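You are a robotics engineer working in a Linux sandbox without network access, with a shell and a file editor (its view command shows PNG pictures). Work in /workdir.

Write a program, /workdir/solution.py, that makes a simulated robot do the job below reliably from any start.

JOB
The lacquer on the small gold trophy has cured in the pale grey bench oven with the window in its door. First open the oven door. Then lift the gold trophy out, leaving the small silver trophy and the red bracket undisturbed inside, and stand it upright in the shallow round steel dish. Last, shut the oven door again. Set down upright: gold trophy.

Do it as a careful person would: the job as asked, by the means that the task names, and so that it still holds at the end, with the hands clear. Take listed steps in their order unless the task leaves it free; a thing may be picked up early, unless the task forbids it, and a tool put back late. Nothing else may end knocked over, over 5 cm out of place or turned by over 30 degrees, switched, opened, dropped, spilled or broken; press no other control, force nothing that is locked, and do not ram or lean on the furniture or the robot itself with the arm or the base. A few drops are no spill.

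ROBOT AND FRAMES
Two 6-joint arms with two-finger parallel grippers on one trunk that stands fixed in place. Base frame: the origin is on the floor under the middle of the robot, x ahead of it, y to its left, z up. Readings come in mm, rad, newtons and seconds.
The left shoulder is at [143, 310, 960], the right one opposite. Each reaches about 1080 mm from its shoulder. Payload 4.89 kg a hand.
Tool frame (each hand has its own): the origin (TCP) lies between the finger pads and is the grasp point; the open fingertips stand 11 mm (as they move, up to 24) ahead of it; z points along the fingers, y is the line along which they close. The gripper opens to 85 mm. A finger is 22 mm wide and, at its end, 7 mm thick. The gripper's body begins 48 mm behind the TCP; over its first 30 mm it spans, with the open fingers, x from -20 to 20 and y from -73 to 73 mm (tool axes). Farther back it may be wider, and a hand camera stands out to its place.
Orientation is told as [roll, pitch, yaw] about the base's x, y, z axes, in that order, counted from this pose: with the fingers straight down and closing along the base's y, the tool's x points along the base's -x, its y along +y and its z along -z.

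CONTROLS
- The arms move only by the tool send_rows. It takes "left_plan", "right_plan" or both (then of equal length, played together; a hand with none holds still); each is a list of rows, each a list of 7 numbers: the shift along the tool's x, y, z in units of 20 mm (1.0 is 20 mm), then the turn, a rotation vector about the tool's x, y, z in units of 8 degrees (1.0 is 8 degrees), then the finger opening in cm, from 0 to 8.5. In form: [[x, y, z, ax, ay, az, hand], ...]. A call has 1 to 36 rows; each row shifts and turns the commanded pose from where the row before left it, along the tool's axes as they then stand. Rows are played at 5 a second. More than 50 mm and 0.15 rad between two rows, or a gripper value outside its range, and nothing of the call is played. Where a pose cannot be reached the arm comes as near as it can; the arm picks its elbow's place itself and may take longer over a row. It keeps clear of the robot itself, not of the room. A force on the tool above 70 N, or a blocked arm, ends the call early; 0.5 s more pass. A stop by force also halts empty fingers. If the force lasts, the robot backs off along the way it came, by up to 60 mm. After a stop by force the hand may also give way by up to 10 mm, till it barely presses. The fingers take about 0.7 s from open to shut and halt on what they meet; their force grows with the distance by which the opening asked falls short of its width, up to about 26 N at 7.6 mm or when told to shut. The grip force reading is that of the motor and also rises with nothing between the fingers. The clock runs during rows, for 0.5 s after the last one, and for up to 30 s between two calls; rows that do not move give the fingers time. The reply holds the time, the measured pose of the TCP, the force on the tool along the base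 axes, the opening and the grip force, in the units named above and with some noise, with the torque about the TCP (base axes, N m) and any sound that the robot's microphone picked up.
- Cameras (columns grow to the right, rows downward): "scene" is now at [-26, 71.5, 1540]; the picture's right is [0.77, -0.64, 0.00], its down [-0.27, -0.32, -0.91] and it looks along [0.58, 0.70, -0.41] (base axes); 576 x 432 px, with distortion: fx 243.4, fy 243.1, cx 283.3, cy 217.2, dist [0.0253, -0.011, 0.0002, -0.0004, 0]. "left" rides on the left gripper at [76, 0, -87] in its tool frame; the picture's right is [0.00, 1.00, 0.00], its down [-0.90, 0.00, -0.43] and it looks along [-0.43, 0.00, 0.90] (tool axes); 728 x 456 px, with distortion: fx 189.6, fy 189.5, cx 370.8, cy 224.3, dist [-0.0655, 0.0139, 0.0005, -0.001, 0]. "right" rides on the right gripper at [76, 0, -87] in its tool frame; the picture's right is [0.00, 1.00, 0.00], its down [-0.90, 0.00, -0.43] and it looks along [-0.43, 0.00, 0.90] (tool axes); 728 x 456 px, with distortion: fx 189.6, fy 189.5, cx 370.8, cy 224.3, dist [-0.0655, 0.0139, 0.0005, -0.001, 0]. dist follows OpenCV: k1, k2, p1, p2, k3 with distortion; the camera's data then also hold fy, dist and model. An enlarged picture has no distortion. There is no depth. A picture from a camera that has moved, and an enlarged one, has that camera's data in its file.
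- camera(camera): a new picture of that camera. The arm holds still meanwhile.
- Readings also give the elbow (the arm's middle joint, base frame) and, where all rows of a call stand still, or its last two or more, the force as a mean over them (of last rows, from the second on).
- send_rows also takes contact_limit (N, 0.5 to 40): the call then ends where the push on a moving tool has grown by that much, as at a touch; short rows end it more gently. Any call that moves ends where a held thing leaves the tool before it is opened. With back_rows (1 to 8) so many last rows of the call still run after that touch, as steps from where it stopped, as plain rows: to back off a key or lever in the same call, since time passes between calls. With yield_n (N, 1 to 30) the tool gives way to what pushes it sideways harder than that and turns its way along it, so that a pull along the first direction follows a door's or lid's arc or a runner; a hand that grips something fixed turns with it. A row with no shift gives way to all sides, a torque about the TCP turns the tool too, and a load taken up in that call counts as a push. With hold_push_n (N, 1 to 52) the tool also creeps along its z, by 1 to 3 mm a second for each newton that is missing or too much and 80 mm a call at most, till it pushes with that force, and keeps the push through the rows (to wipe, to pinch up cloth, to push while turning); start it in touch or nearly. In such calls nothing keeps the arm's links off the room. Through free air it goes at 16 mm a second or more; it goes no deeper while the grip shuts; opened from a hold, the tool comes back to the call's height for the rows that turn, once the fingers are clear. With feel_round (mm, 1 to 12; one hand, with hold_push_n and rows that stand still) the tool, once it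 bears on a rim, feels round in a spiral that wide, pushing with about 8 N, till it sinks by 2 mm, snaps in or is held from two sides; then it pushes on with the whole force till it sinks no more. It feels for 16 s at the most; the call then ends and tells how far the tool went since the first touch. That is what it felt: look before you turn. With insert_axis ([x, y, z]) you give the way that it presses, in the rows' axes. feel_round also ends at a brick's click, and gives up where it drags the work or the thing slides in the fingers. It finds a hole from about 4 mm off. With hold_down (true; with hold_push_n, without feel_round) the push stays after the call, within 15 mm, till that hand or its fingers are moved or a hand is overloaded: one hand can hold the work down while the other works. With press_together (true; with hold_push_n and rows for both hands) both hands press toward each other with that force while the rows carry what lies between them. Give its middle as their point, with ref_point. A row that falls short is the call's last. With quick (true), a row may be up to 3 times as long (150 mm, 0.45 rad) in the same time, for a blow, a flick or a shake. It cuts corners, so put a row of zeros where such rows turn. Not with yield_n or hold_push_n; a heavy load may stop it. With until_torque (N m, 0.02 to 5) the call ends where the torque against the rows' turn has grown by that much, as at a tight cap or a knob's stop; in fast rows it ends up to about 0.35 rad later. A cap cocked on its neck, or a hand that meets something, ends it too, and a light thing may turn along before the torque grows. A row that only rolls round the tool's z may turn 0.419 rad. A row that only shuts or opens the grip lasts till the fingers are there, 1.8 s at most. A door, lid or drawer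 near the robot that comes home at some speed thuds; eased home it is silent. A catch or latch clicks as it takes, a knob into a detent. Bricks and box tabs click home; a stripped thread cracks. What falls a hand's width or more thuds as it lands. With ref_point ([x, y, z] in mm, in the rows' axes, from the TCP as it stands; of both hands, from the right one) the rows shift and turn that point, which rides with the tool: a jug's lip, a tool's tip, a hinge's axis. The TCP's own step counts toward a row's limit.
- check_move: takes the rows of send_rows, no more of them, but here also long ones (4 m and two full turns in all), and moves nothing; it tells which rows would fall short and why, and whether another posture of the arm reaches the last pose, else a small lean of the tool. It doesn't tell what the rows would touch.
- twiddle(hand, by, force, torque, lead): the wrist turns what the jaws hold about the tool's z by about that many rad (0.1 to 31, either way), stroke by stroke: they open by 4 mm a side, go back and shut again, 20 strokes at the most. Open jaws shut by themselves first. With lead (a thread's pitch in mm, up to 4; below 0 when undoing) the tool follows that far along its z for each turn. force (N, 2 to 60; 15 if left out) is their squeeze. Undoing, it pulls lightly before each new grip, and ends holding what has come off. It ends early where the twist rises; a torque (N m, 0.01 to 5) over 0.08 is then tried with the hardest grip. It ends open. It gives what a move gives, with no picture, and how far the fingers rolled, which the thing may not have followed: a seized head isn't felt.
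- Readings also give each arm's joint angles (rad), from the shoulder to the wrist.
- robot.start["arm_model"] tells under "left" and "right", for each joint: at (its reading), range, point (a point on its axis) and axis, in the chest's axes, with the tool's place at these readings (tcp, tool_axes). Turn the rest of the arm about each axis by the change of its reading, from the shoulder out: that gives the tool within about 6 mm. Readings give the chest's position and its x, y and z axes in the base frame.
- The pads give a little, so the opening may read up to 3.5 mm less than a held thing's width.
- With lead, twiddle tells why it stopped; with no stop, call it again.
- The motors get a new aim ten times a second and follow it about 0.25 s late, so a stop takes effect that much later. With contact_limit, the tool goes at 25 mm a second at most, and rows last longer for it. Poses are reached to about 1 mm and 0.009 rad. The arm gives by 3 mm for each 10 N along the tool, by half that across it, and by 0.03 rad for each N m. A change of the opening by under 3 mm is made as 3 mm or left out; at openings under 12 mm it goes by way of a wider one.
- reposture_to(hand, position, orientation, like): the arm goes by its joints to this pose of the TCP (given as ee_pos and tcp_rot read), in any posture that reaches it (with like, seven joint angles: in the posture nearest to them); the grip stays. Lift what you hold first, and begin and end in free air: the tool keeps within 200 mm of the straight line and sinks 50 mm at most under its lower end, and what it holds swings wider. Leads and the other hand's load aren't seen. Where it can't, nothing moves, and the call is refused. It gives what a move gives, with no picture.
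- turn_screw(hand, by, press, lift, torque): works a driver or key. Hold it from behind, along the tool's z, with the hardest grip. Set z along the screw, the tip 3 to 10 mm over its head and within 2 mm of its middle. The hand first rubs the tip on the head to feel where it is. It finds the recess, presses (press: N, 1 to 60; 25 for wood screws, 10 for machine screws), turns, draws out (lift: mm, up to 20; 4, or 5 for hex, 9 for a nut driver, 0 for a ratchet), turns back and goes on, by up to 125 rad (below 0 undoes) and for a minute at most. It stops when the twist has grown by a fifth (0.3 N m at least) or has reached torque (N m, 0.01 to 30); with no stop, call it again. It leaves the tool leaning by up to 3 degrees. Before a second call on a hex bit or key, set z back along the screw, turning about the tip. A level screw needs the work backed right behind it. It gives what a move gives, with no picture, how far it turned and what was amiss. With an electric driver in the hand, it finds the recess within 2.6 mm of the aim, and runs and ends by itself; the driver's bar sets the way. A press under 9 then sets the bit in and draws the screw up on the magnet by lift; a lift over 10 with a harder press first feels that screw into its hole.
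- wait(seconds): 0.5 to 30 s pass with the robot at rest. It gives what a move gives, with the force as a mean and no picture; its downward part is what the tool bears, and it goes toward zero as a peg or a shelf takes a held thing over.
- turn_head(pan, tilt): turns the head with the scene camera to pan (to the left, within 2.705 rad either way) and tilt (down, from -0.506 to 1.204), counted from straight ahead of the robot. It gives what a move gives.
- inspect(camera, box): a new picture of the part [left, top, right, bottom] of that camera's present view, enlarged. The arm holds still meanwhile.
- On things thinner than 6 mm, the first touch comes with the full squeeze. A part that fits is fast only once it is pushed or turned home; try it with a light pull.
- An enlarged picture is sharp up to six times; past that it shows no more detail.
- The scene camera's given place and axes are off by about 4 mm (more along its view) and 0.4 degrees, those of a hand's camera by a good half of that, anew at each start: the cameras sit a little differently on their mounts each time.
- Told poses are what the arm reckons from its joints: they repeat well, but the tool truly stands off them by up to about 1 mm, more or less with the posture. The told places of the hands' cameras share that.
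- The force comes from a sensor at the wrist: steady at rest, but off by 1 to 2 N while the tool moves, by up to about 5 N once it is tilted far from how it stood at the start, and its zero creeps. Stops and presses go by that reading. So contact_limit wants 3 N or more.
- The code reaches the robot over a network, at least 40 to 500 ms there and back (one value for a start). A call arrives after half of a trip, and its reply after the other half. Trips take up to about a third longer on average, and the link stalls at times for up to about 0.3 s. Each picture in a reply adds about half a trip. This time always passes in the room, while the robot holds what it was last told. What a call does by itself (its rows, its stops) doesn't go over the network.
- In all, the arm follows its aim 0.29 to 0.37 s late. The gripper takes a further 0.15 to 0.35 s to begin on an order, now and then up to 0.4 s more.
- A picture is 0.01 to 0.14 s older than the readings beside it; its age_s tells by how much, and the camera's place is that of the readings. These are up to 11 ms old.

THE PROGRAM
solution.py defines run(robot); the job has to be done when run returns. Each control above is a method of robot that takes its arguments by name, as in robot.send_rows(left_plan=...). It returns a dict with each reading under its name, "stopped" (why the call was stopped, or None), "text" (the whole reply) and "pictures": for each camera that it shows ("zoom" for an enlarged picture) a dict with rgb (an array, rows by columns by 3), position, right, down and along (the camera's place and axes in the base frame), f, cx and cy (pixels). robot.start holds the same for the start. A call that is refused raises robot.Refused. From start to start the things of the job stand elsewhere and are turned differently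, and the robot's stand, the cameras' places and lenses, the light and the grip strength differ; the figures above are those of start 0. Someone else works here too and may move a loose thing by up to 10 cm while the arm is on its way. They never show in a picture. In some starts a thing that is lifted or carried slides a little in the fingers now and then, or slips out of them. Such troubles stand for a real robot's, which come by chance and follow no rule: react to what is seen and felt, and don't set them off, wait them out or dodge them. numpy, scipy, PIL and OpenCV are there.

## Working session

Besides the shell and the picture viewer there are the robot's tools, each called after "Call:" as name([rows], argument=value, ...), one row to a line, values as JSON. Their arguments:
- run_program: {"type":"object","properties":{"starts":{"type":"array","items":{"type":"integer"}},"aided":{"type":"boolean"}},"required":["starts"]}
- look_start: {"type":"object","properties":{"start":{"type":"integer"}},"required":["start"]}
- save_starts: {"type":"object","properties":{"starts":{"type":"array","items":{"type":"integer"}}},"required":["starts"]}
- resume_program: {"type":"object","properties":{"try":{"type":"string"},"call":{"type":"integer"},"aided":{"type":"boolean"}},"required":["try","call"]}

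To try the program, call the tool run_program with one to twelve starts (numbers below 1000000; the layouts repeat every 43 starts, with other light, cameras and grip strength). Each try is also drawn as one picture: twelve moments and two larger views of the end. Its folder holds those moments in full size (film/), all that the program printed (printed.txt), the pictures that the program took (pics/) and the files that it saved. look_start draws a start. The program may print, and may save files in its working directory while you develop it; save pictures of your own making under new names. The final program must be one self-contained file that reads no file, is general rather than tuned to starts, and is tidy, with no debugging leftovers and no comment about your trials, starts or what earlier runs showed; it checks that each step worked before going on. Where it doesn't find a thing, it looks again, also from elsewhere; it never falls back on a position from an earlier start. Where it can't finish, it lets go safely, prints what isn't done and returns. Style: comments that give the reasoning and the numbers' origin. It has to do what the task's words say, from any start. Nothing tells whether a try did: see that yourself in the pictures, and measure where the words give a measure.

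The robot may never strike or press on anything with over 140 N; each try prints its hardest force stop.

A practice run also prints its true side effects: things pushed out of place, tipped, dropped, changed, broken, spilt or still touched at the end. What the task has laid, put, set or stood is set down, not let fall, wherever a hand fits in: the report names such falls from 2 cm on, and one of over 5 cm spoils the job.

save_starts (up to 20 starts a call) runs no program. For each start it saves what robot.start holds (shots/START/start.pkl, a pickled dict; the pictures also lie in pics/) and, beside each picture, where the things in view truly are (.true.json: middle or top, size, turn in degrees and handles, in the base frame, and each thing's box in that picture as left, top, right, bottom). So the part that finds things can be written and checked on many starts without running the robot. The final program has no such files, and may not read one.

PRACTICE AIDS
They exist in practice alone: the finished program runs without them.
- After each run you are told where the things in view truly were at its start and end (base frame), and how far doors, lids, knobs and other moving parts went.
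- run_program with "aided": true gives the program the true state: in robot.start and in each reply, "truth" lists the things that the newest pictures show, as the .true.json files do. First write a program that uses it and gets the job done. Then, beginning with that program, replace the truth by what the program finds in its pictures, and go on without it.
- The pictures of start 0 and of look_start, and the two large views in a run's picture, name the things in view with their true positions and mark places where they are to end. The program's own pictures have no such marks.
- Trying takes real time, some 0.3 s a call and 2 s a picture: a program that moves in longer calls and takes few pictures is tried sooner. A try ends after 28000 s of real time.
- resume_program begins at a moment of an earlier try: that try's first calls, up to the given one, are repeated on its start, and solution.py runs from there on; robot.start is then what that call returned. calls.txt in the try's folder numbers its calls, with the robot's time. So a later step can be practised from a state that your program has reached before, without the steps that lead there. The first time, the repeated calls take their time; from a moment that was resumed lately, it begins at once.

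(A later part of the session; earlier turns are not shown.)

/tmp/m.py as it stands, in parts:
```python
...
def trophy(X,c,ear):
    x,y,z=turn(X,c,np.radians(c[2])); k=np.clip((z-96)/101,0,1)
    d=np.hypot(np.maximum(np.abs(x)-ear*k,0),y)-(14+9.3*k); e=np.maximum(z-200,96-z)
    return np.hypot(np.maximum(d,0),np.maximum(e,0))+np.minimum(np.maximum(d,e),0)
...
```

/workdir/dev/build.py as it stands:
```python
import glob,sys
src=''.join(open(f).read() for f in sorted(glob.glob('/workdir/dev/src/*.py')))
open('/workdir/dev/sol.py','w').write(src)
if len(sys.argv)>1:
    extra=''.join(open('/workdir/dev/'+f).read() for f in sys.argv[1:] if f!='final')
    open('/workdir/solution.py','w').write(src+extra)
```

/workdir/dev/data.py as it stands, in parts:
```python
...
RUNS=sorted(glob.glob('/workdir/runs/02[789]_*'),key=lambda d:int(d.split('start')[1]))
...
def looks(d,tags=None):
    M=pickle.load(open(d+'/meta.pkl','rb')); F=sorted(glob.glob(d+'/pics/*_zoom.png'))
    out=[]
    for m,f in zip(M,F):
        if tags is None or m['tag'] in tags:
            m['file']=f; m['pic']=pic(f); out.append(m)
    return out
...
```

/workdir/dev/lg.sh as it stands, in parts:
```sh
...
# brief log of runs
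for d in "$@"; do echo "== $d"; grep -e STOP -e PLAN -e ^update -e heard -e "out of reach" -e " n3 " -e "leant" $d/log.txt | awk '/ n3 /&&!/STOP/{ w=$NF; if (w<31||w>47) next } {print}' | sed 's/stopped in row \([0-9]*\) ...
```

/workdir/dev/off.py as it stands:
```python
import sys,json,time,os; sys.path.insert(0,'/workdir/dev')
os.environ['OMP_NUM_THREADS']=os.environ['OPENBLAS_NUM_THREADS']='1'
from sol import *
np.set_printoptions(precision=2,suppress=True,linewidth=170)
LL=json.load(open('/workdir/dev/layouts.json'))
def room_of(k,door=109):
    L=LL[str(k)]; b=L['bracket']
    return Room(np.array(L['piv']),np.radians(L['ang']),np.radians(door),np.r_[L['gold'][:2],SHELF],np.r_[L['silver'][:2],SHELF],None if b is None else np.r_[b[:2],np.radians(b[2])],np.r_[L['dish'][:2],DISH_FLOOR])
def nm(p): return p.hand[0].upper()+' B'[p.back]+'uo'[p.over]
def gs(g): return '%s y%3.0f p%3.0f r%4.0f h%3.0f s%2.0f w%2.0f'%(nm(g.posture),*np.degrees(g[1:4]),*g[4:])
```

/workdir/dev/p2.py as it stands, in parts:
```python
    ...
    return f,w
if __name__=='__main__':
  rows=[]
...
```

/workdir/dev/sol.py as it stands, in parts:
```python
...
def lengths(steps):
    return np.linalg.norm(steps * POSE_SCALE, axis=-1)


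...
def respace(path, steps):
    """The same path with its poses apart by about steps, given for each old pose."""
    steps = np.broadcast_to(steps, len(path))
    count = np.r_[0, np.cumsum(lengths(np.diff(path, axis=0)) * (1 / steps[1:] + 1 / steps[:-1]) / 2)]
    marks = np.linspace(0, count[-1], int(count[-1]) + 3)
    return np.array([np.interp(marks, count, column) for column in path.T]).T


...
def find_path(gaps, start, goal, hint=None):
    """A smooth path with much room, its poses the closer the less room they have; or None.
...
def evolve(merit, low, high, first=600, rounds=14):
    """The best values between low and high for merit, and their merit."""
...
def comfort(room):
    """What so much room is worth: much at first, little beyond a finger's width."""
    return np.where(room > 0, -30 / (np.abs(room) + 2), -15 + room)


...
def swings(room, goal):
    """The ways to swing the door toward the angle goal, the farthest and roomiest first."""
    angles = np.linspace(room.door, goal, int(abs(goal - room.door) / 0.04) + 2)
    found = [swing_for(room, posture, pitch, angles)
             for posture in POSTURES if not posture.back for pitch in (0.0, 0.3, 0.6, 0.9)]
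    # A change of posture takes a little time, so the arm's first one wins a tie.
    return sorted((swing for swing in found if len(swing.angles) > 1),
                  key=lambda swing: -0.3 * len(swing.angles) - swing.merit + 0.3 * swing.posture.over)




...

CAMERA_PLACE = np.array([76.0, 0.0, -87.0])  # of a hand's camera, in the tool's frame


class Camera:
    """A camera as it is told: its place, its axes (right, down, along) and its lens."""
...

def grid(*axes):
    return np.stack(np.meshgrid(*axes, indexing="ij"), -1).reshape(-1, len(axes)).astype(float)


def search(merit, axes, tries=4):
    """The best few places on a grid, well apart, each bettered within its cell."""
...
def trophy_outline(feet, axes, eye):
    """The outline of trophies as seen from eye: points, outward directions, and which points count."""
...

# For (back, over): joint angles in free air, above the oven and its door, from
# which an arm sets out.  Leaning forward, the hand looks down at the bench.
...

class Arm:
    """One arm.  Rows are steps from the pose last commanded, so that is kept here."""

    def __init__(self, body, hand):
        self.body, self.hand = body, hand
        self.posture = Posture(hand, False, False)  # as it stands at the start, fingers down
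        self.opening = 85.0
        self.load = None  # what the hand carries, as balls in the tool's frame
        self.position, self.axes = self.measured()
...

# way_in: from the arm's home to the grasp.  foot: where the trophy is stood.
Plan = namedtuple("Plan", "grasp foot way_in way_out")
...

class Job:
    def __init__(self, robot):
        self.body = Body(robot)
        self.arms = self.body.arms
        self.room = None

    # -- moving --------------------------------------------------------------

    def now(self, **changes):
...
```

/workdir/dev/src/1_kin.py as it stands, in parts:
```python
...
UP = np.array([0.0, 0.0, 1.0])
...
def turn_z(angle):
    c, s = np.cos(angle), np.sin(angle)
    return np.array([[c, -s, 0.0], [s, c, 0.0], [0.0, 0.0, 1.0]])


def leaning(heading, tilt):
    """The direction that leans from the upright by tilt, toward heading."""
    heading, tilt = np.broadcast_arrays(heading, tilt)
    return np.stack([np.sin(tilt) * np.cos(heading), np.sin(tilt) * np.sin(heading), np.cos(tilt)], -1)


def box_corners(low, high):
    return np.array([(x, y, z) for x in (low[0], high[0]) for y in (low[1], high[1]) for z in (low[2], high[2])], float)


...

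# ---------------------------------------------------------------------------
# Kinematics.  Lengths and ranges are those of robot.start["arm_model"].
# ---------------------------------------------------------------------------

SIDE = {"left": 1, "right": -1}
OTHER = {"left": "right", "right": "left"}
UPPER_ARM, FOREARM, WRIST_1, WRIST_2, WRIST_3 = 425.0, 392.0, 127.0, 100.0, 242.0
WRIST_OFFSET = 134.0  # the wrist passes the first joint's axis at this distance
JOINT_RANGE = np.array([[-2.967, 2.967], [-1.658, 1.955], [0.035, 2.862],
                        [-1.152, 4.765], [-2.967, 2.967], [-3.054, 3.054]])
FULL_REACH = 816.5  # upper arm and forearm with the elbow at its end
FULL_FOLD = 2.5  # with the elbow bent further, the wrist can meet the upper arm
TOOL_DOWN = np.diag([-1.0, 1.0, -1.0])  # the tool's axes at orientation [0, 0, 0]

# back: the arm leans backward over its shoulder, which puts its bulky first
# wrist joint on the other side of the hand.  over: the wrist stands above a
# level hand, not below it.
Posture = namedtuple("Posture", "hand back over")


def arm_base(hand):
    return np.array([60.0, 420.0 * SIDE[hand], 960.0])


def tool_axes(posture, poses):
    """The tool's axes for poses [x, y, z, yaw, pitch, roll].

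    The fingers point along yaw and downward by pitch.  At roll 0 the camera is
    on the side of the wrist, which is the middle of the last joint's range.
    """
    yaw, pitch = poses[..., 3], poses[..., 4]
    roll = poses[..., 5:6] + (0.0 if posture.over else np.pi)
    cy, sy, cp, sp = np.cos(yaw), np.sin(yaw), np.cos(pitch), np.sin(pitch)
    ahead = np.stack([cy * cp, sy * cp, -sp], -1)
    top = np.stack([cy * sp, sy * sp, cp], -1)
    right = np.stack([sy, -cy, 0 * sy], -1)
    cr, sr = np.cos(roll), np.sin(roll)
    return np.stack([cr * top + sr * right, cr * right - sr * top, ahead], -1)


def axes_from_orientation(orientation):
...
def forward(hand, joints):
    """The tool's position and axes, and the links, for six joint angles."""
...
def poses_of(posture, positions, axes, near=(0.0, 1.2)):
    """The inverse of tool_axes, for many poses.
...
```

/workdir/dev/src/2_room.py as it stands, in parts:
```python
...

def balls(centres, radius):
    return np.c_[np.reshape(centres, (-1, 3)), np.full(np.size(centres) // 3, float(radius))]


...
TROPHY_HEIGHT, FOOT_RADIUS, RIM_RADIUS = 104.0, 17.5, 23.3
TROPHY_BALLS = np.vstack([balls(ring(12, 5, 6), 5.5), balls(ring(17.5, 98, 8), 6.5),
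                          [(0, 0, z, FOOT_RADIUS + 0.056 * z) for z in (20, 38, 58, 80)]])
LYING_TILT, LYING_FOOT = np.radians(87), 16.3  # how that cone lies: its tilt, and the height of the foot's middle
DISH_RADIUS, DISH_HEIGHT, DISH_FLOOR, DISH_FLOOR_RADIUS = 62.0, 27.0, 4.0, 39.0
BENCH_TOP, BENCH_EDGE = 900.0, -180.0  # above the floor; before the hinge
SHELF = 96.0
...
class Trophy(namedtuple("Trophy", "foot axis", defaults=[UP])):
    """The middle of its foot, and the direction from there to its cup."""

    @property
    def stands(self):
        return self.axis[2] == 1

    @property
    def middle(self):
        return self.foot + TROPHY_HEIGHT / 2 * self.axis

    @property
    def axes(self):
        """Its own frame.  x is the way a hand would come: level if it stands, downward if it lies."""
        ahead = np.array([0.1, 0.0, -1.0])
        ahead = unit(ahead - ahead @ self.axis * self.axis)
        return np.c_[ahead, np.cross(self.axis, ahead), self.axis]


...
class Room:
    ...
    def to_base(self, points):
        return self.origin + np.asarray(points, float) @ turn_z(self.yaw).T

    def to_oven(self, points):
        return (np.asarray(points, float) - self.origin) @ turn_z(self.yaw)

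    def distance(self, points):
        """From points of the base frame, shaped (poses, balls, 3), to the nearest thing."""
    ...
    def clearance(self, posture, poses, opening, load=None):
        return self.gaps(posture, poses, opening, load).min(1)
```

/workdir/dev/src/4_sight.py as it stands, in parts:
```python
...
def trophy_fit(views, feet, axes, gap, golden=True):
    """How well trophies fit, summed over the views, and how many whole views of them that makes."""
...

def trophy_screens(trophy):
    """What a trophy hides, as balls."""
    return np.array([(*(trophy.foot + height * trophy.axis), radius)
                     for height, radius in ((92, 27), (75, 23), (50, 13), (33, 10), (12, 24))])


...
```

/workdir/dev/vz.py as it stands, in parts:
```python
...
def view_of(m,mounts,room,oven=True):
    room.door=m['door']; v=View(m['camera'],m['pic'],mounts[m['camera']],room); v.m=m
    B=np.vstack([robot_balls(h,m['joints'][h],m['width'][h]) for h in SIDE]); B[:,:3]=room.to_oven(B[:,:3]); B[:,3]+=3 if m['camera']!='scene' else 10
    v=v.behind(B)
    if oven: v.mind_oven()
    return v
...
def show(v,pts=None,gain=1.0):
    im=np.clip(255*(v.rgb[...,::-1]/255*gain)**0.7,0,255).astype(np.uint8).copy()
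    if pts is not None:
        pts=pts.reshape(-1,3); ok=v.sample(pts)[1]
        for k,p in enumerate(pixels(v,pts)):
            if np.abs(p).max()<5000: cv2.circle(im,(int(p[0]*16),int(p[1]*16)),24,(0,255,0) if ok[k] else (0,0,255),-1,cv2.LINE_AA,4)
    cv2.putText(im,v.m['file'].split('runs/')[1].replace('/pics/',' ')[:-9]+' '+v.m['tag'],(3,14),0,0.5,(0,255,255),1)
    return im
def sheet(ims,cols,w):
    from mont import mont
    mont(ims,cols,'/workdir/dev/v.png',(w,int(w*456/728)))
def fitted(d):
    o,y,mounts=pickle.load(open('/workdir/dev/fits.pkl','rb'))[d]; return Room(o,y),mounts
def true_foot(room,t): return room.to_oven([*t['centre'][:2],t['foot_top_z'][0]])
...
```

```bash
cd /workdir/dev; python3 - <<'E'
p='src/3_plan.py'; s=open(p).read()
a=s.index('# ---------------------------------------------------------------------------\n# Grasps'); b=s.index('# ---------------------------------------------------------------------------\n# The door')
s=s[:a]+'''# ---------------------------------------------------------------------------
# Taking the gold trophy and putting it down
# ---------------------------------------------------------------------------

POSTURES = [Posture(hand, back, over) for back in (False, True) for hand in SIDE for over in (True, False)]
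FORWARD_POSTURES = POSTURES[:4]
GRIP_WIDTH = 40.0  # about where the fingers stand on the trophy
LET_GO_WIDTH = 54.0  # a little wider than its rim

# The angles are those of a pose, in the trophy's own frame.  height: above its
# foot, where the tool's axis meets the trophy's.  short: how far the TCP stays
# short of that point.  opening: of the fingers on the way in.
Grasp = namedtuple("Grasp", "posture yaw pitch roll height short opening")

# place: the trophy as it is to be put down.  way_in: from the arm's home to the
# grasp.  way_out: from just above the grasp to just above the place.
Plan = namedtuple("Plan", "grasp place way_in way_out")


def home_joints(posture):
    """Joint angles in free air, above the oven and its door, from which an arm sets out."""
    if posture.back:
        return np.array([-2.6, -0.6, 0.5, *((4.3, 1.2) if posture.over else (1.9, -1.2)), 0])
    return np.array([0.09, *((-0.3, 1.36, -0.91, -1.66) if posture.over else (-0.62, 2.02, 2.57, 1.66)), 0])


def home_pose(posture):
    position, axes, _ = forward(posture.hand, home_joints(posture))
    return poses_of(posture, position[None], axes[None])[0]


def grasp_poses(room, grasp, trophy):
    """The poses in which a grasp holds a trophy; the fields of grasp may be arrays."""
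    yaw, pitch, roll, height, short = np.reshape(np.broadcast_arrays(*grasp[1:6]), (5, -1))
    own = tool_axes(grasp.posture, np.c_[np.zeros((len(yaw), 3)), yaw, pitch, roll])
    axes = turn_z(room.yaw) @ trophy.axes @ own
    position = room.to_base(trophy.foot + height[:, None] * trophy.axis) - short[:, None] * axes[..., 2]
    return np.c_[position, room.yaw + yaw, pitch, roll] if trophy.stands else poses_of(grasp.posture, position, axes)


def in_hand(grasp):
    """The feet and axes of held trophies in the tool's frame; the fields of grasp may be arrays."""
    pitch, roll, height, short = np.reshape(np.broadcast_arrays(*grasp[2:6]), (4, -1))
    axes = tool_axes(grasp.posture, np.c_[np.zeros((len(pitch), 4)), pitch, roll])[:, 2]
    return short[:, None] * UP - height[:, None] * axes, axes


def load_of(grasp):
    """The held trophy as balls in the tool's frame."""
    held = Trophy(*(part[0] for part in in_hand(grasp)))
    return np.c_[held.foot + TROPHY_BALLS[:, :3] @ held.axes.T, TROPHY_BALLS[:, 3]]


def insecurity(grasp, stands):
    """What speaks against a grasp, in the units of comfort.

    The pads should cover the cone well and close square to it.  They are 22 mm
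    wide and end 21 mm beyond the TCP.  A standing trophy hangs best from high
    up; a lying one is taken near its centre of weight, or it would swing.
    """
    tilt = np.abs(grasp.roll - np.pi * np.round(grasp.roll / np.pi))
    upper_pad = grasp.height + RIM_RADIUS * np.sin(tilt)
    balance = np.maximum(78 - grasp.height, 0) / 45 if stands else (grasp.height - 60) / 14
    return ((np.maximum(grasp.short - 3, 0) / 12) ** 3 + (tilt / 0.14) ** 2
            + (np.maximum(upper_pad - 92, 0) / 16) ** 4 + balance ** 2)


def best_grasp(room, posture, place=None):
    """The best grasp of the gold trophy in a posture, and its merit.

    With a place, the same hold must be able to put the trophy there.
    """
    emptied = replace(room, gold=None)

    def merit(values):
        grasp = Grasp(posture, *values.T[:6])
        poses = grasp_poses(room, grasp, room.gold)
        worth = comfort(np.minimum(room.clearance(posture, poses, grasp.opening),
                                   emptied.clearance(posture, poses, GRIP_WIDTH)))
        if place is not None:
            there = grasp_poses(room, grasp._replace(yaw=values[:, 6]), place)
            worth += comfort(emptied.clearance(posture, there, LET_GO_WIDTH + 6))
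        return worth - insecurity(grasp, room.gold.stands)

    pitches = (-0.45, 0.8) if room.gold.stands else (-1.3, 1.3)
    found = []
    for roll in (0, np.pi, -np.pi):  # the camera may be above or below the hand
        values, worth = evolve(merit, [-1.35, pitches[0], roll - 0.3, 25, -4, 44, -1.4],
                               [1.35, pitches[1], roll + 0.3, 110, 22, 85, 1.4])
        found.append((Grasp(posture, *values[:6]), worth))
    return max(found, key=lambda pair: pair[1])


def set_down_pose(room, grasp, place):
    """The pose with the most room in which this hold puts the trophy in a place, and that room."""
    yaws = np.arange(-1.5, 1.5, 0.03)
    poses = grasp_poses(room, grasp._replace(yaw=yaws), place)
    rooms = replace(room, gold=None).clearance(grasp.posture, poses, LET_GO_WIDTH)
    best = np.argmax(np.minimum(rooms, 30) - 2 * np.abs(yaws))
    return poses[best], rooms[best]


def free_places(room):
    """Where the gold trophy could be put down for a while, the handiest first.

    One that stands in the oven may go nearer to the shelf's front.  On the bench,
    one that has fallen may also be laid down again, turned another way.
    """
    places = [Trophy(foot) for foot in grid([-70], range(-560, -100, 90), [0])]
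    if not room.gold.stands:
        places += [Trophy(place.foot + LYING_FOOT * UP - TROPHY_HEIGHT / 2 * axis * (1, 1, 0), axis)
                   for place in places for axis in leaning(np.arange(4) * np.pi / 2, LYING_TILT)]
    elif room.gold.on_shelf:
        places += [Trophy(foot) for foot in grid(range(60, 230, 20), range(-290, -60, 20), [SHELF])]
    above = np.array([[place.foot + height * place.axis + 25 * UP for height in (20, 60, 80)] for place in places])
    free = replace(room, gold=None).distance(room.to_base(above)).min(1)
    ease = [min(gap, 60) - (0.25 * place.foot[0] if place.on_shelf else 30) for gap, place in zip(free, places)]
    return [places[k] for k in np.argsort(ease)[::-1] if free[k] > 36]


def resting_places(room, grasp):
    """Places that this hold can reach and from which another grasp leads to the dish, the best first."""
    found = []
    for place in free_places(room):
        if any(np.linalg.norm(place.foot - other.foot) < 35 for _, other in found):
            continue
        room_there = set_down_pose(room, grasp, place)[1]
        if room_there > 4:
            there = replace(room, gold=place)
            merit = max(best_grasp(there, posture, Trophy(room.dish))[1] for posture in FORWARD_POSTURES)
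            found.append((merit + comfort(room_there), place))
            if found[-1][0] > -7 or len(found) == 8:
                break
    return [place for merit, place in sorted(found, key=lambda pair: -pair[0]) if merit > -14]


def grasp_options(room):
    """Ways to move the trophy, best first: a grasp and the place to put it."""
    def searched(posture, place):
        found = best_grasp(room, posture, place)
        if -30 < found[1] < -4:  # near the limit it pays to search longer
            found = max([found] + [best_grasp(room, posture, place) for _ in range(3)], key=lambda pair: pair[1])
        return found

    def usable(options):
        for grasp, _, direct in sorted(options, key=lambda option: -option[1]):
            if room.clearance(grasp.posture, grasp_poses(room, grasp, room.gold), grasp.opening)[0] > 1.5:
                places = [Trophy(room.dish)] if direct else resting_places(room, grasp)[:2]
                yield from ((grasp, place) for place in places if set_down_pose(room, grasp, place)[1] > 3)

    options = [(*searched(posture, Trophy(room.dish)), True) for posture in FORWARD_POSTURES]
    good = -5 if room.gold.stands else -8  # fingertips that take a lying trophy are always near the bench
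    yield from usable([option for option in options if option[1] > good])
    options = [option for option in options if option[1] <= good]
    # Taking it twice is slower and gives more chances to go wrong, so it must gain something.
    for posture in POSTURES:
        grasp, merit = searched(posture, None)
        options.append((grasp, merit - 3 - 0.7 * posture.back, False))
    yield from usable(options)


def carry_gaps(room, grasp):
    """Gaps for a hand that holds the trophy.

    Two more, which never close, draw the trophy down to the bench and away from
    its edge, so that it would not fall far if it slipped.
    """
    emptied, load = replace(room, gold=None), load_of(grasp)

    def gaps(poses):
        x, _, z = room.to_oven(poses[:, :3]).T
        return np.c_[emptied.gaps(grasp.posture, poses, GRIP_WIDTH, load),
                     10 + 40 * np.exp(-z / 130), 10 * np.exp(np.clip((x - BENCH_EDGE) / 80, 0, 3))]

    return gaps


def raised(room, grasp, pose, on_shelf):
    """A pose that holds the trophy clear of its support: by a little in the oven, else as high as the dish's rim."""
    if not on_shelf:
        return pose + [0, 0, DISH_HEIGHT + 15, 0, 0, 0]
    gaps = carry_gaps(room, grasp)
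    return pose + evolve(lambda shifts: np.minimum(gaps(pose + shifts).min(1), 9) - 0.1 * lengths(shifts),
                         [-5, -5, 4, -0.02, -0.02, -0.02], [5, 5, 12, 0.02, 0.02, 0.02], 100, 4)[0]


def hover_pose(room, grasp, place):
    return raised(room, grasp, set_down_pose(room, grasp, place)[0], place.on_shelf)


def plan_fetch(room):
    """The best plan to bring the gold trophy to the dish, or a step nearer to that; or None."""
    for grasp, place in grasp_options(room):
        posture, pose = grasp.posture, grasp_poses(room, grasp, room.gold)[0]
        way_in = find_path(lambda poses: room.gaps(posture, poses, grasp.opening), home_pose(posture), pose)
        if way_in is not None:
            lifted = raised(room, grasp, pose, room.gold.on_shelf)
            way_out = find_path(carry_gaps(room, grasp), lifted, hover_pose(room, grasp, place))
            if way_out is not None:
                return Plan(grasp, place, way_in, way_out)
    return None


def lookout(room, posture, eye, target, roll, opening):
    """A roomy pose that has the hand's camera near eye with target in its view, or None."""
    def poses(changes):
        eyes = room.to_base(eye + changes[:, :3])
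        ahead = room.to_base(target) - eyes
        angles = np.c_[np.arctan2(ahead[:, 1], ahead[:, 0]), np.arctan2(-ahead[:, 2], np.hypot(*ahead.T[:2])),
                       np.full(len(eyes), roll)] + changes[:, 3:]
        return np.c_[eyes - tool_axes(posture, np.c_[eyes, angles]) @ CAMERA_PLACE, angles]

    def merit(changes):
        return np.minimum(room.clearance(posture, poses(changes), opening), 35) - 0.1 * lengths(changes)

    freedom = np.array([120, 120, 70, 0.35, 0.35, 0.6])
    pose = poses(evolve(merit, -freedom, freedom, 300, 6)[0][None])
    return pose[0] if room.clearance(posture, pose, opening)[0] > 15 else None


'''+s[b:]
s=s.replace("for posture in POSTURES if not posture.back for pitch","for posture in FORWARD_POSTURES for pitch")
open(p,'w').write(s)

p='src/2_room.py'; s=open(p).read()
s=s.replace('''    @property
    def axes(self):
        """Its own frame.  x is the way a hand would come: level if it stands, downward if it lies."""
        ahead = np.array([0.1, 0.0, -1.0])
''','''    @property
    def on_shelf(self):
        return self.middle[2] > SHELF

    @property
    def axes(self):
        """Its own frame.  x is the way a hand would come: level if it stands, downward if it lies."""
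        ahead = np.array([0.1, 0.001, -1.0])
''')
s=s.replace("ahead = np.array([0.1, 0.001, -1.0])","ahead = np.array([0.1, 0.0, -1.0])")
s=s.replace('''def balls(centres, radius):''','''CAMERA_PLACE = np.array([76.0, 0.0, -87.0])  # of a hand's camera, in the tool's frame


def balls(centres, radius):''')
open(p,'w').write(s)

p='src/4_sight.py'; s=open(p).read()
s=s.replace('''CAMERA_PLACE = np.array([76.0, 0.0, -87.0])  # of a hand's camera, in the tool's frame


''','')
g='''def grid(*axes):
    return np.stack(np.meshgrid(*axes, indexing="ij"), -1).reshape(-1, len(axes)).astype(float)


'''
s=s.replace(g,''); open(p,'w').write(s)
p='src/1_kin.py'; s=open(p).read()
s=s.replace('''def box_corners(low, high):
    return np.array([(x, y, z) for x in (low[0], high[0]) for y in (low[1], high[1]) for z in (low[2], high[2])], float)
''',g+'''def box_corners(low, high):
    return grid(*zip(low, high))
''')
open(p,'w').write(s)
p='src/5_body.py'; s=open(p).read()
a=s.index('# For (back, over)'); b=s.index('class Arm:')
s=s[:a]+s[b:]; open(p,'w').write(s)
p='src/6_job.py'; s=open(p).read()
a=s.index('# way_in: from'); b=s.index('class Job:')
s=s[:a]+s[b:]; open(p,'w').write(s)
p='off.py'; s=open(p).read()
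s=s.replace("np.r_[L['gold'][:2],SHELF],np.r_[L['silver'][:2],SHELF]","Trophy(np.r_[L['gold'][:2],SHELF]),Trophy(np.r_[L['silver'][:2],SHELF])")
open(p,'w').write(s)
E
python3 build.py
cat > t5.py <<'E'
from off import *
import sol
def report(room,p):
    g=p.grasp; ci=room.clearance(g.posture,respace(p.way_in,3.),g.opening); W=respace(p.way_out,3.)
    co=replace(room,gold=None).clearance(g.posture,W,GRIP_WIDTH,load_of(g)).min()
    feet=room.to_oven(W[:,:3]+tool_axes(g.posture,W)@in_hand(g)[0][0]); out=feet[feet[:,0]<10]
    return '%s end %.1f in %.1f out %.1f %s len %d xmin %.0f zmean %.0f zmax %.0f'%(gs(g),ci[-1],ci.min(),co,'dish' if p.place.foot is room.dish else (p.place.foot,p.place.axis),3*len(W),feet[:,0].min(),out[:,2].mean() if len(out) else 0,feet[:,2].max())
if __name__=='__main__':
  for k in map(int,sys.argv[1:]):
    room=room_of(k,64 if k==0 else 109); room.parked={h:home_joints(Posture(h,False,False)) for h in SIDE}
    t0=time.time(); p=plan_fetch(room)
    print(k,'NO' if p is None else report(room,p),'%.0fs'%(time.time()-t0),flush=True)
E
ulimit -v 1400000; (timeout 560 python3 t5.py 1 3 4 5 6 7 8 9 10 11 12 13 14 15 16 > a.txt 2>&1 & timeout 560 python3 t5.py 0 17 18 19 20 22 23 24 25 27 28 29 30 31 32 > b.txt 2>&1; wait); cat a.txt b.txt
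```

```text
1 R u y -6 p 26 r   0 h 94 s-2 w85 end 20.5 in 19.7 out 9.2 dish len 591 xmin -91 zmean 73 zmax 132 5s
3 R u y 21 p 30 r  -3 h105 s11 w66 end 8.1 in 8.1 out 9.0 dish len 702 xmin -96 zmean 71 zmax 130 14s
4 RBu y 47 p 12 r   2 h106 s 8 w81 end 6.7 in 1.2 out 4.3 (array([  60., -250.,   96.]), array([0., 0., 1.])) len 1104 xmin 51 zmean 0 zmax 127 42s
5 R u y 37 p 23 r   0 h 87 s 6 w84 end 19.7 in 19.6 out 9.1 dish len 834 xmin -86 zmean 73 zmax 133 6s
6 L u y 35 p 15 r 180 h 53 s18 w59 end 5.7 in 5.7 out 9.0 (array([  60., -130.,   96.]), array([0., 0., 1.])) len 219 xmin 59 zmean 0 zmax 138 18s
7 R u y-14 p 24 r  -0 h 96 s 3 w85 end 20.2 in 19.6 out 9.0 dish len 351 xmin -73 zmean 82 zmax 128 5s
8 R u y 51 p 21 r  -1 h103 s22 w49 end 2.9 in 2.9 out 4.4 dish len 828 xmin -85 zmean 71 zmax 129 26s
9 L u y 32 p 23 r   1 h 91 s 6 w75 end 14.7 in 14.7 out 9.0 dish len 834 xmin -84 zmean 74 zmax 140 10s
10 NO 20s
11 R u y -8 p 26 r  -0 h 83 s 4 w85 end 20.9 in 19.5 out 9.2 dish len 774 xmin -82 zmean 72 zmax 137 5s
12 R o y 48 p -4 r  -0 h 98 s14 w59 end 6.8 in 6.8 out 9.0 dish len 801 xmin -107 zmean 73 zmax 133 18s
13 L u y -7 p 20 r   3 h101 s 3 w69 end 11.6 in 11.2 out 6.9 dish len 795 xmin -100 zmean 76 zmax 145 8s
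14 R u y -1 p 19 r   0 h 90 s11 w63 end 9.0 in 8.9 out 8.5 dish len 888 xmin -76 zmean 73 zmax 159 13s
15 RBo y 24 p-11 r  -0 h 87 s17 w53 end 4.0 in 4.0 out 6.1 (array([ 220., -130.,   96.]), array([0., 0., 1.])) len 210 xmin 221 zmean 0 zmax 127 25s
16 R u y 62 p 12 r   0 h 66 s19 w85 end 6.3 in 6.3 out 5.4 dish len 639 xmin -97 zmean 81 zmax 136 24s
0 L o y  1 p 29 r 179 h 89 s10 w81 end 7.0 in 6.8 out 2.6 dish len 1191 xmin -89 zmean 87 zmax 135 7s
17 L u y 12 p 27 r   0 h 79 s 3 w85 end 21.1 in 20.7 out 9.1 dish len 843 xmin -80 zmean 73 zmax 141 6s
18 R u y-45 p 10 r-180 h 63 s17 w49 end 3.3 in 3.3 out 6.0 dish len 750 xmin -86 zmean 87 zmax 141 20s
19 RBu y-15 p 14 r   0 h108 s-4 w80 end 3.9 in 3.9 out 4.3 (array([  60., -270.,   96.]), array([0., 0., 1.])) len 792 xmin 29 zmean 0 zmax 140 28s
20 RBu y 23 p 17 r-176 h 45 s21 w70 end 11.8 in 11.8 out 9.0 (array([  60., -270.,   96.]), array([0., 0., 1.])) len 732 xmin 12 zmean 0 zmax 157 20s
22 RBu y 17 p 13 r  -1 h 93 s 0 w79 end 17.3 in 10.3 out 7.8 (array([  60., -270.,   96.]), array([0., 0., 1.])) len 915 xmin 0 zmean 127 zmax 135 27s
23 R u y-11 p 26 r-179 h 50 s 8 w66 end 10.9 in 10.9 out 7.4 dish len 1125 xmin -74 zmean 81 zmax 150 11s
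24 RBu y -9 p 21 r  -0 h 67 s 9 w65 end 11.8 in 11.1 out 9.0 (array([  60., -210.,   96.]), array([0., 0., 1.])) len 516 xmin 23 zmean 0 zmax 138 23s
25 L u y  5 p 16 r  -0 h107 s17 w65 end 5.1 in 5.1 out 5.0 dish len 867 xmin -90 zmean 84 zmax 175 20s
27 R u y 51 p 23 r  -0 h 94 s 9 w79 end 16.8 in 16.5 out 9.0 dish len 804 xmin -90 zmean 71 zmax 131 5s
28 R u y-11 p 14 r  -3 h108 s 9 w56 end 4.3 in 4.3 out 3.9 dish len 732 xmin -111 zmean 83 zmax 138 16s
29 R u y 10 p 27 r-180 h 53 s12 w58 end 7.7 in 7.7 out 4.2 dish len 945 xmin -73 zmean 82 zmax 173 13s
30 L u y 14 p 14 r   1 h105 s10 w61 end 7.9 in 6.6 out 7.2 dish len 1008 xmin -93 zmean 73 zmax 167 10s
31 R o y 27 p  8 r  -0 h 89 s 5 w85 end 20.1 in 19.9 out 9.1 dish len 774 xmin -90 zmean 71 zmax 133 5s
32 R u y 22 p 26 r  -4 h106 s13 w59 end 6.5 in 6.5 out 8.8 dish len 768 xmin -82 zmean 73 zmax 132 29s
```

```bash
cd /workdir/dev; ulimit -v 1400000; cat > t6.py <<'E'
from off import *
# table: best grasp per posture, with the limiting parts
def names():
    n=['f']*36+['m']*12+['cam']*8+['ring']*8+['fl']*3+['w3']*3+['w3e']*8
    n+=['sh']*3+['up']*5+['upE']*3+['elb']*3+['fore']*4+['w1']*3+['w12']*2+['w2']*3+['w2e']*8
    return n
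N=names()
def why(g):
    o=np.argsort(g)[:4]; n=len(g)
    def f(i):
        if i<len(N): return N[i]
        if i>=n-9: return ['reach','rad','q0','q1','q2','q3','q4','q5','sing'][i-(n-9)]
        return 'self'
    return ' '.join('%s%.0f'%(f(i),g[i]) for i in o)
if __name__=='__main__':
  for k in map(int,sys.argv[1:]):
    room=room_of(k); print('==',k,room.origin,room.gold.foot,room.silver.foot,room.bracket)
    for P in POSTURES:
        g,w=max((best_grasp(room,P) for _ in range(3)),key=lambda p:p[1])
        G=room.gaps(P,grasp_poses(room,g,room.gold),g.opening)[0]
        if G.min()>-14: print('  ',gs(g),'c%5.1f m%6.1f'%(G.min(),w),why(G),flush=True)
E
(timeout 500 python3 t6.py 10 2 > a.txt 2>&1 & timeout 500 python3 t6.py 21 26 > b.txt 2>&1; wait); cat a.txt b.txt
```

```text
== 10 [753. 210. 900.] [ 230. -295.   96.] [ 133. -259.   96.] [ 153.   -151.      0.65]
   L u y-13 p 13 r  -3 h 98 s14 w50 c-12.2 m -28.2 elb-12 ring-12 f-12 f-12
   RBu y-45 p 10 r  -6 h110 s12 w63 c  3.1 m  -9.4 m3 ring3 w3e4 sing4
== 2 [753. 260. 900.] [237. -63.  96.] [ 110. -255.   96.] [ 98.   -85.     2.79]
   L o y 42 p -8 r   1 h 78 s21 w75 c -2.5 m -20.7 w3-3 w1-2 self-2 reach-0
   L u y 53 p 25 r 175 h 46 s14 w44 c -7.4 m -24.1 self-7 w1-7 w3e-7 w1-7
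== 21 [853. 260. 900.] [ 235. -255.   96.] [ 110. -193.   96.] [ 85.   -72.     1.64]
== 26 [1070.   76.  900.] [162. -59.  96.] [ 178. -294.   96.] [ 226.   -207.      0.96]
```

```bash
cd /workdir/dev; python3 - <<'E'
p='src/4_sight.py'; s=open(p).read()
s=s.replace('''def trophy_screens(trophy):''','''def fit_hold(views, room, grasp, pose, swing):
    """The grasp as the trophy truly sits in a hand at pose, and how plainly that shows.

    Between the pads it can slide a little, and swing by up to swing about the line that joins them.
    """
    position, axes = room.to_oven(pose[:3]), turn_z(-room.yaw) @ tool_axes(grasp.posture, pose)

    def slid(changes):
        return Grasp(grasp.posture, grasp.yaw, *(np.array(grasp[2:6]) + changes[..., :4]).T, grasp.opening)

    def fit(changes, gap):
        feet, ups = in_hand(slid(changes))
        feet[:, 1] += changes[:, 4]  # the errors of arm and camera
        return trophy_fit(views, position + feet @ axes.T, ups @ axes.T, gap)

    def merit(changes, gap):  # what the pictures leave open stays as it was
        return fit(changes, gap)[0] - 0.01 * ((changes / scope) ** 2).sum(1)

    scope, near = np.array([swing, 0.1, 16, 10, 2]), np.array([0.1, 0.05, 4, 4, 1])
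    rough, _ = evolve(lambda changes: merit(changes, 3), -scope, scope, 500, 9)
    best, _ = evolve(lambda changes: merit(changes, 1.3), rough - near, rough + near, 200, 8)
    worth, shown = fit(best[None], 1.3)
    return slid(best), worth[0] / max(shown[0], 0.7)


def trophy_screens(trophy):''')
open(p,'w').write(s)
E
python3 build.py; python3 - <<'E'
import pickle
M=pickle.load(open('/workdir/runs/029_start44/meta.pkl','rb'))
for m in M:
    if m['tag'] in('held',): print(m['camera'],m['truth']['gold'])
print(M[0]['truth']['curing oven door'])
E
cat > g14.py <<'E'
from vz import *
import re
for d in RUNS:
    room,mounts=fitted(d); L=looks(d,['gripped','held'])
    plans=[l for l in open(d+'/log.txt') if l.startswith('PLAN')]
    for i in range(len(L)-2):
        if [m['tag'] for m in L[i:i+3]]!=['gripped','held','held']: continue
        a,h,sc=L[i:i+3]; hand=h['camera']; q=h['joints'][hand]; back=abs(q[0])>1.7; P=Posture(hand,back,(q[4]>0)==back)
        def pose(m): return poses_of(P,m['tool'][hand][0][None],m['tool'][hand][1][None])[0]
        p0=pose(a); foot=room.to_base(true_foot(room,a['truth']['gold'])); z=a['tool'][hand][1][:,2]
        short=(foot-p0[:3])[:2]@z[:2]/(z[:2]@z[:2]); height=(p0[:3]+short*z-foot)[2]
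        g=Grasp(P,0,p0[4],p0[5],height,short,60); V=[view_of(m,mounts,room) for m in (h,sc)]; p1=pose(h); A=tool_axes(P,p1); T=h['truth']['gold']
        out=[]
        for VV in (V,V[:1],V[1:]):
            f,w=fit_hold(VV,room,g,p1,0.5); ft,ax=(x[0] for x in in_hand(f)); mid=p1[:3]+A@(ft+52*ax)
            out.append('d%s w%.2f e%s t%.0f'%(np.r_[np.degrees(np.subtract(f[2:4],g[2:4])),np.subtract(f[4:6],g[4:6])].round().astype(int),w,(mid-T['centre']).round().astype(int),np.degrees(np.arccos((A@ax)[2]))))
        print(d[-2:],'r%4.0f h%3.0f tilt %.0f |'%(np.degrees(g.roll),height,T['tilt']),' | '.join(out))
E
ulimit -v 1400000; python3 g14.py
```

```text
right {'name': 'trophy', 'centre': [821.0, -396.0, 999.0], 'size': [43.0, 43.0, 104.0], 'yaw': -136.0, 'tilt': 3, 'foot_top_z': [946.0, 1053.0]}
scene {'name': 'trophy', 'centre': [820.0, -396.0, 1000.0], 'size': [43.0, 43.0, 104.0], 'yaw': -136.0, 'tilt': 3, 'foot_top_z': [946.0, 1053.0]}
{'name': 'curing oven door', 'centre': [815.0, 30.0, 1074.0], 'handles': [[767.0, -120.0, 1080.0]], 'moves': 'turns', 'axis': [0.0, 0.0, -1.0], 'pivot': [803.0, 210.0, 900.0], 'now': 0.0, 'shut_open': [0.0, 110.0]}
44 r  -0 h 82 tilt 3 | d[-2  0  0 -2] w0.58 e[-1  1  1] t2 | d[18  0  1 -2] w0.45 e[10  1  1] t18 | d[-7 -3 -2 -4] w0.35 e[-5  3  3] t8
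47 r  12 h 99 tilt 2 | d[-1 -2  0 -2] w0.58 e[-1  0  0] t2 | d[ 0 -1 -1 -1] w0.61 e[ 1 -1  0] t1 | d[ 1  0  2 -1] w0.26 e[ 1 -1 -2] t1
49 r 179 h 65 tilt 0 | d[-18  -2  -3  -8] w0.35 e[-12   0   5] t18 | d[-18  -2  -3  -9] w0.35 e[-12   0   6] t18 | d[-16   1   0   0] w0.07 e[-5 -1  0] t16
49 r  -0 h 93 tilt 1 | d[0 0 0 1] w0.55 e[ 0  2 -1] t0 | d[-1  0  0  1] w0.57 e[ 0  1 -1] t1 | d[-1 -1  0 -2] w0.35 e[-3  2  1] t1
49 r   0 h 94 tilt 1 | d[-5 -3  0  4] w0.35 e[1 1 0] t5 | d[-11  -6  -2   6] w0.30 e[-2  3  1] t12 | d[-4 -1 -1  2] w0.23 e[0 0 1] t4
49 r   0 h 95 tilt 1 | d[-4 -2 -1  5] w0.34 e[ 2  2 -2] t5 | d[-16  -3 -14  -1] w0.29 e[-8  2 15] t17 | d[-4 -2 -2  1] w0.27 e[-1  1  0] t4
52 r   1 h 88 tilt 1 | d[ 1 -1  2 -2] w0.53 e[-1  0 -1] t1 | d[ 2  0  2 -2] w0.53 e[-1  0 -1] t2 | d[0 0 0 0] w0.00 e[ 0 -1  0] t0
53 r  -3 h109 tilt 2 | d[-1  0  0  0] w0.44 e[ 0  0 -1] t1 | d[-4 -2 -1  5] w0.45 e[ 2 -1  0] t5 | d[ 0 -3  5  1] w0.30 e[ 4  0 -6] t3
53 r  -0 h 97 tilt 1 | d[-2 -1  0  3] w0.57 e[ 1  0 -1] t2 | d[-2 -1  0  3] w0.56 e[ 1  0 -1] t2 | d[-2 -1  0  1] w0.32 e[0 0 0] t2
55 r  -1 h 81 tilt 0 | d[-10   1  -5   1] w0.36 e[-3 -1  5] t10 | d[-13   1  -5   3] w0.35 e[-2 -1  6] t13 | d[-7 -5  0  2] w0.21 e[-2  2  0] t9
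57 r  -1 h 99 tilt 0 | d[-1  0  1  1] w0.61 e[ 0  1 -1] t1 | d[-1  0  0  2] w0.62 e[ 0  1 -1] t1 | d[-1  0  1  1] w0.44 e[ 0  1 -2] t1
58 r   1 h101 tilt 1 | d[23 -2 11  1] w0.16 e[26  1 -6] t24 | d[24 -2 10  0] w0.16 e[25  1 -5] t24 | d[0 0 0 0] w0.00 e[1 0 0] t1
58 r  -1 h 80 tilt 0 | d[-6 -1 -2  2] w0.61 e[-1  0  1] t7 | d[ 6 -2  0 -1] w0.55 e[2 0 0] t6 | d[-13  -2  -3   0] w0.15 e[-5  0  3] t13
60 r   0 h 76 tilt 0 | d[ 2  0  1 -1] w0.58 e[0 1 0] t2 | d[-5  1 -1  4] w0.54 e[ 2  0 -1] t5 | d[-8 -3 -1 -2] w0.11 e[-5  2  2] t9
63 r-178 h 53 tilt 2 | d[-15   0  -4 -14] w0.33 e[-6  8  3] t15 | d[-19   1  -6 -14] w0.35 e[-5  8  4] t19 | d[-4  1 -2 -5] w0.33 e[-1  2 -2] t4
66 r   1 h 58 tilt 0 | d[-8  0  0 -1] w0.46 e[-1  2  1] t8 | d[-1 -1 -2  2] w0.41 e[ 2 -1  1] t1 | d[-11   1   0  -3] w0.14 e[-2  3  2] t11
70 r  -0 h 93 tilt 0 | d[-1  1  0  3] w0.53 e[ 2  0 -1] t1 | d[-2  2  0  3] w0.50 e[ 1 -1 -1] t3 | d[0 2 1 3] w0.37 e[ 3 -1 -3] t1
74 r  -0 h 85 tilt 0 | d[ 1  1  2 -1] w0.53 e[-1  0  0] t1 | d[2 0 1 0] w0.54 e[1 0 0] t2 | d[ 1  1  2 -2] w0.35 e[-1  0  0] t2
```

```bash
cd /workdir/dev; cat > g15.py <<'E'
from vz import *
ims=[]
for d in RUNS:
    if d[-2:] not in ('49','55','58','63','44'): continue
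    room,mounts=fitted(d); L=looks(d,['gripped','held']); n=0
    for i in range(len(L)-2):
        if [m['tag'] for m in L[i:i+3]]!=['gripped','held','held']: continue
        n+=1
        if n>1 and d[-2:]!='49' or n>3 or n==2: continue
        a,h,sc=L[i:i+3]; T=h['truth']['gold']; foot=room.to_oven(T['centre'])-52*UP
        for m in (h,sc):
            v=view_of(m,mounts,room); P,N,C=trophy_outline(foot[None],UP[None],v.eye); ims.append(show(v,P[C]))
sheet(ims,4,480)
E
ulimit -v 1400000; python3 g15.py
```

```text
(no output)
```

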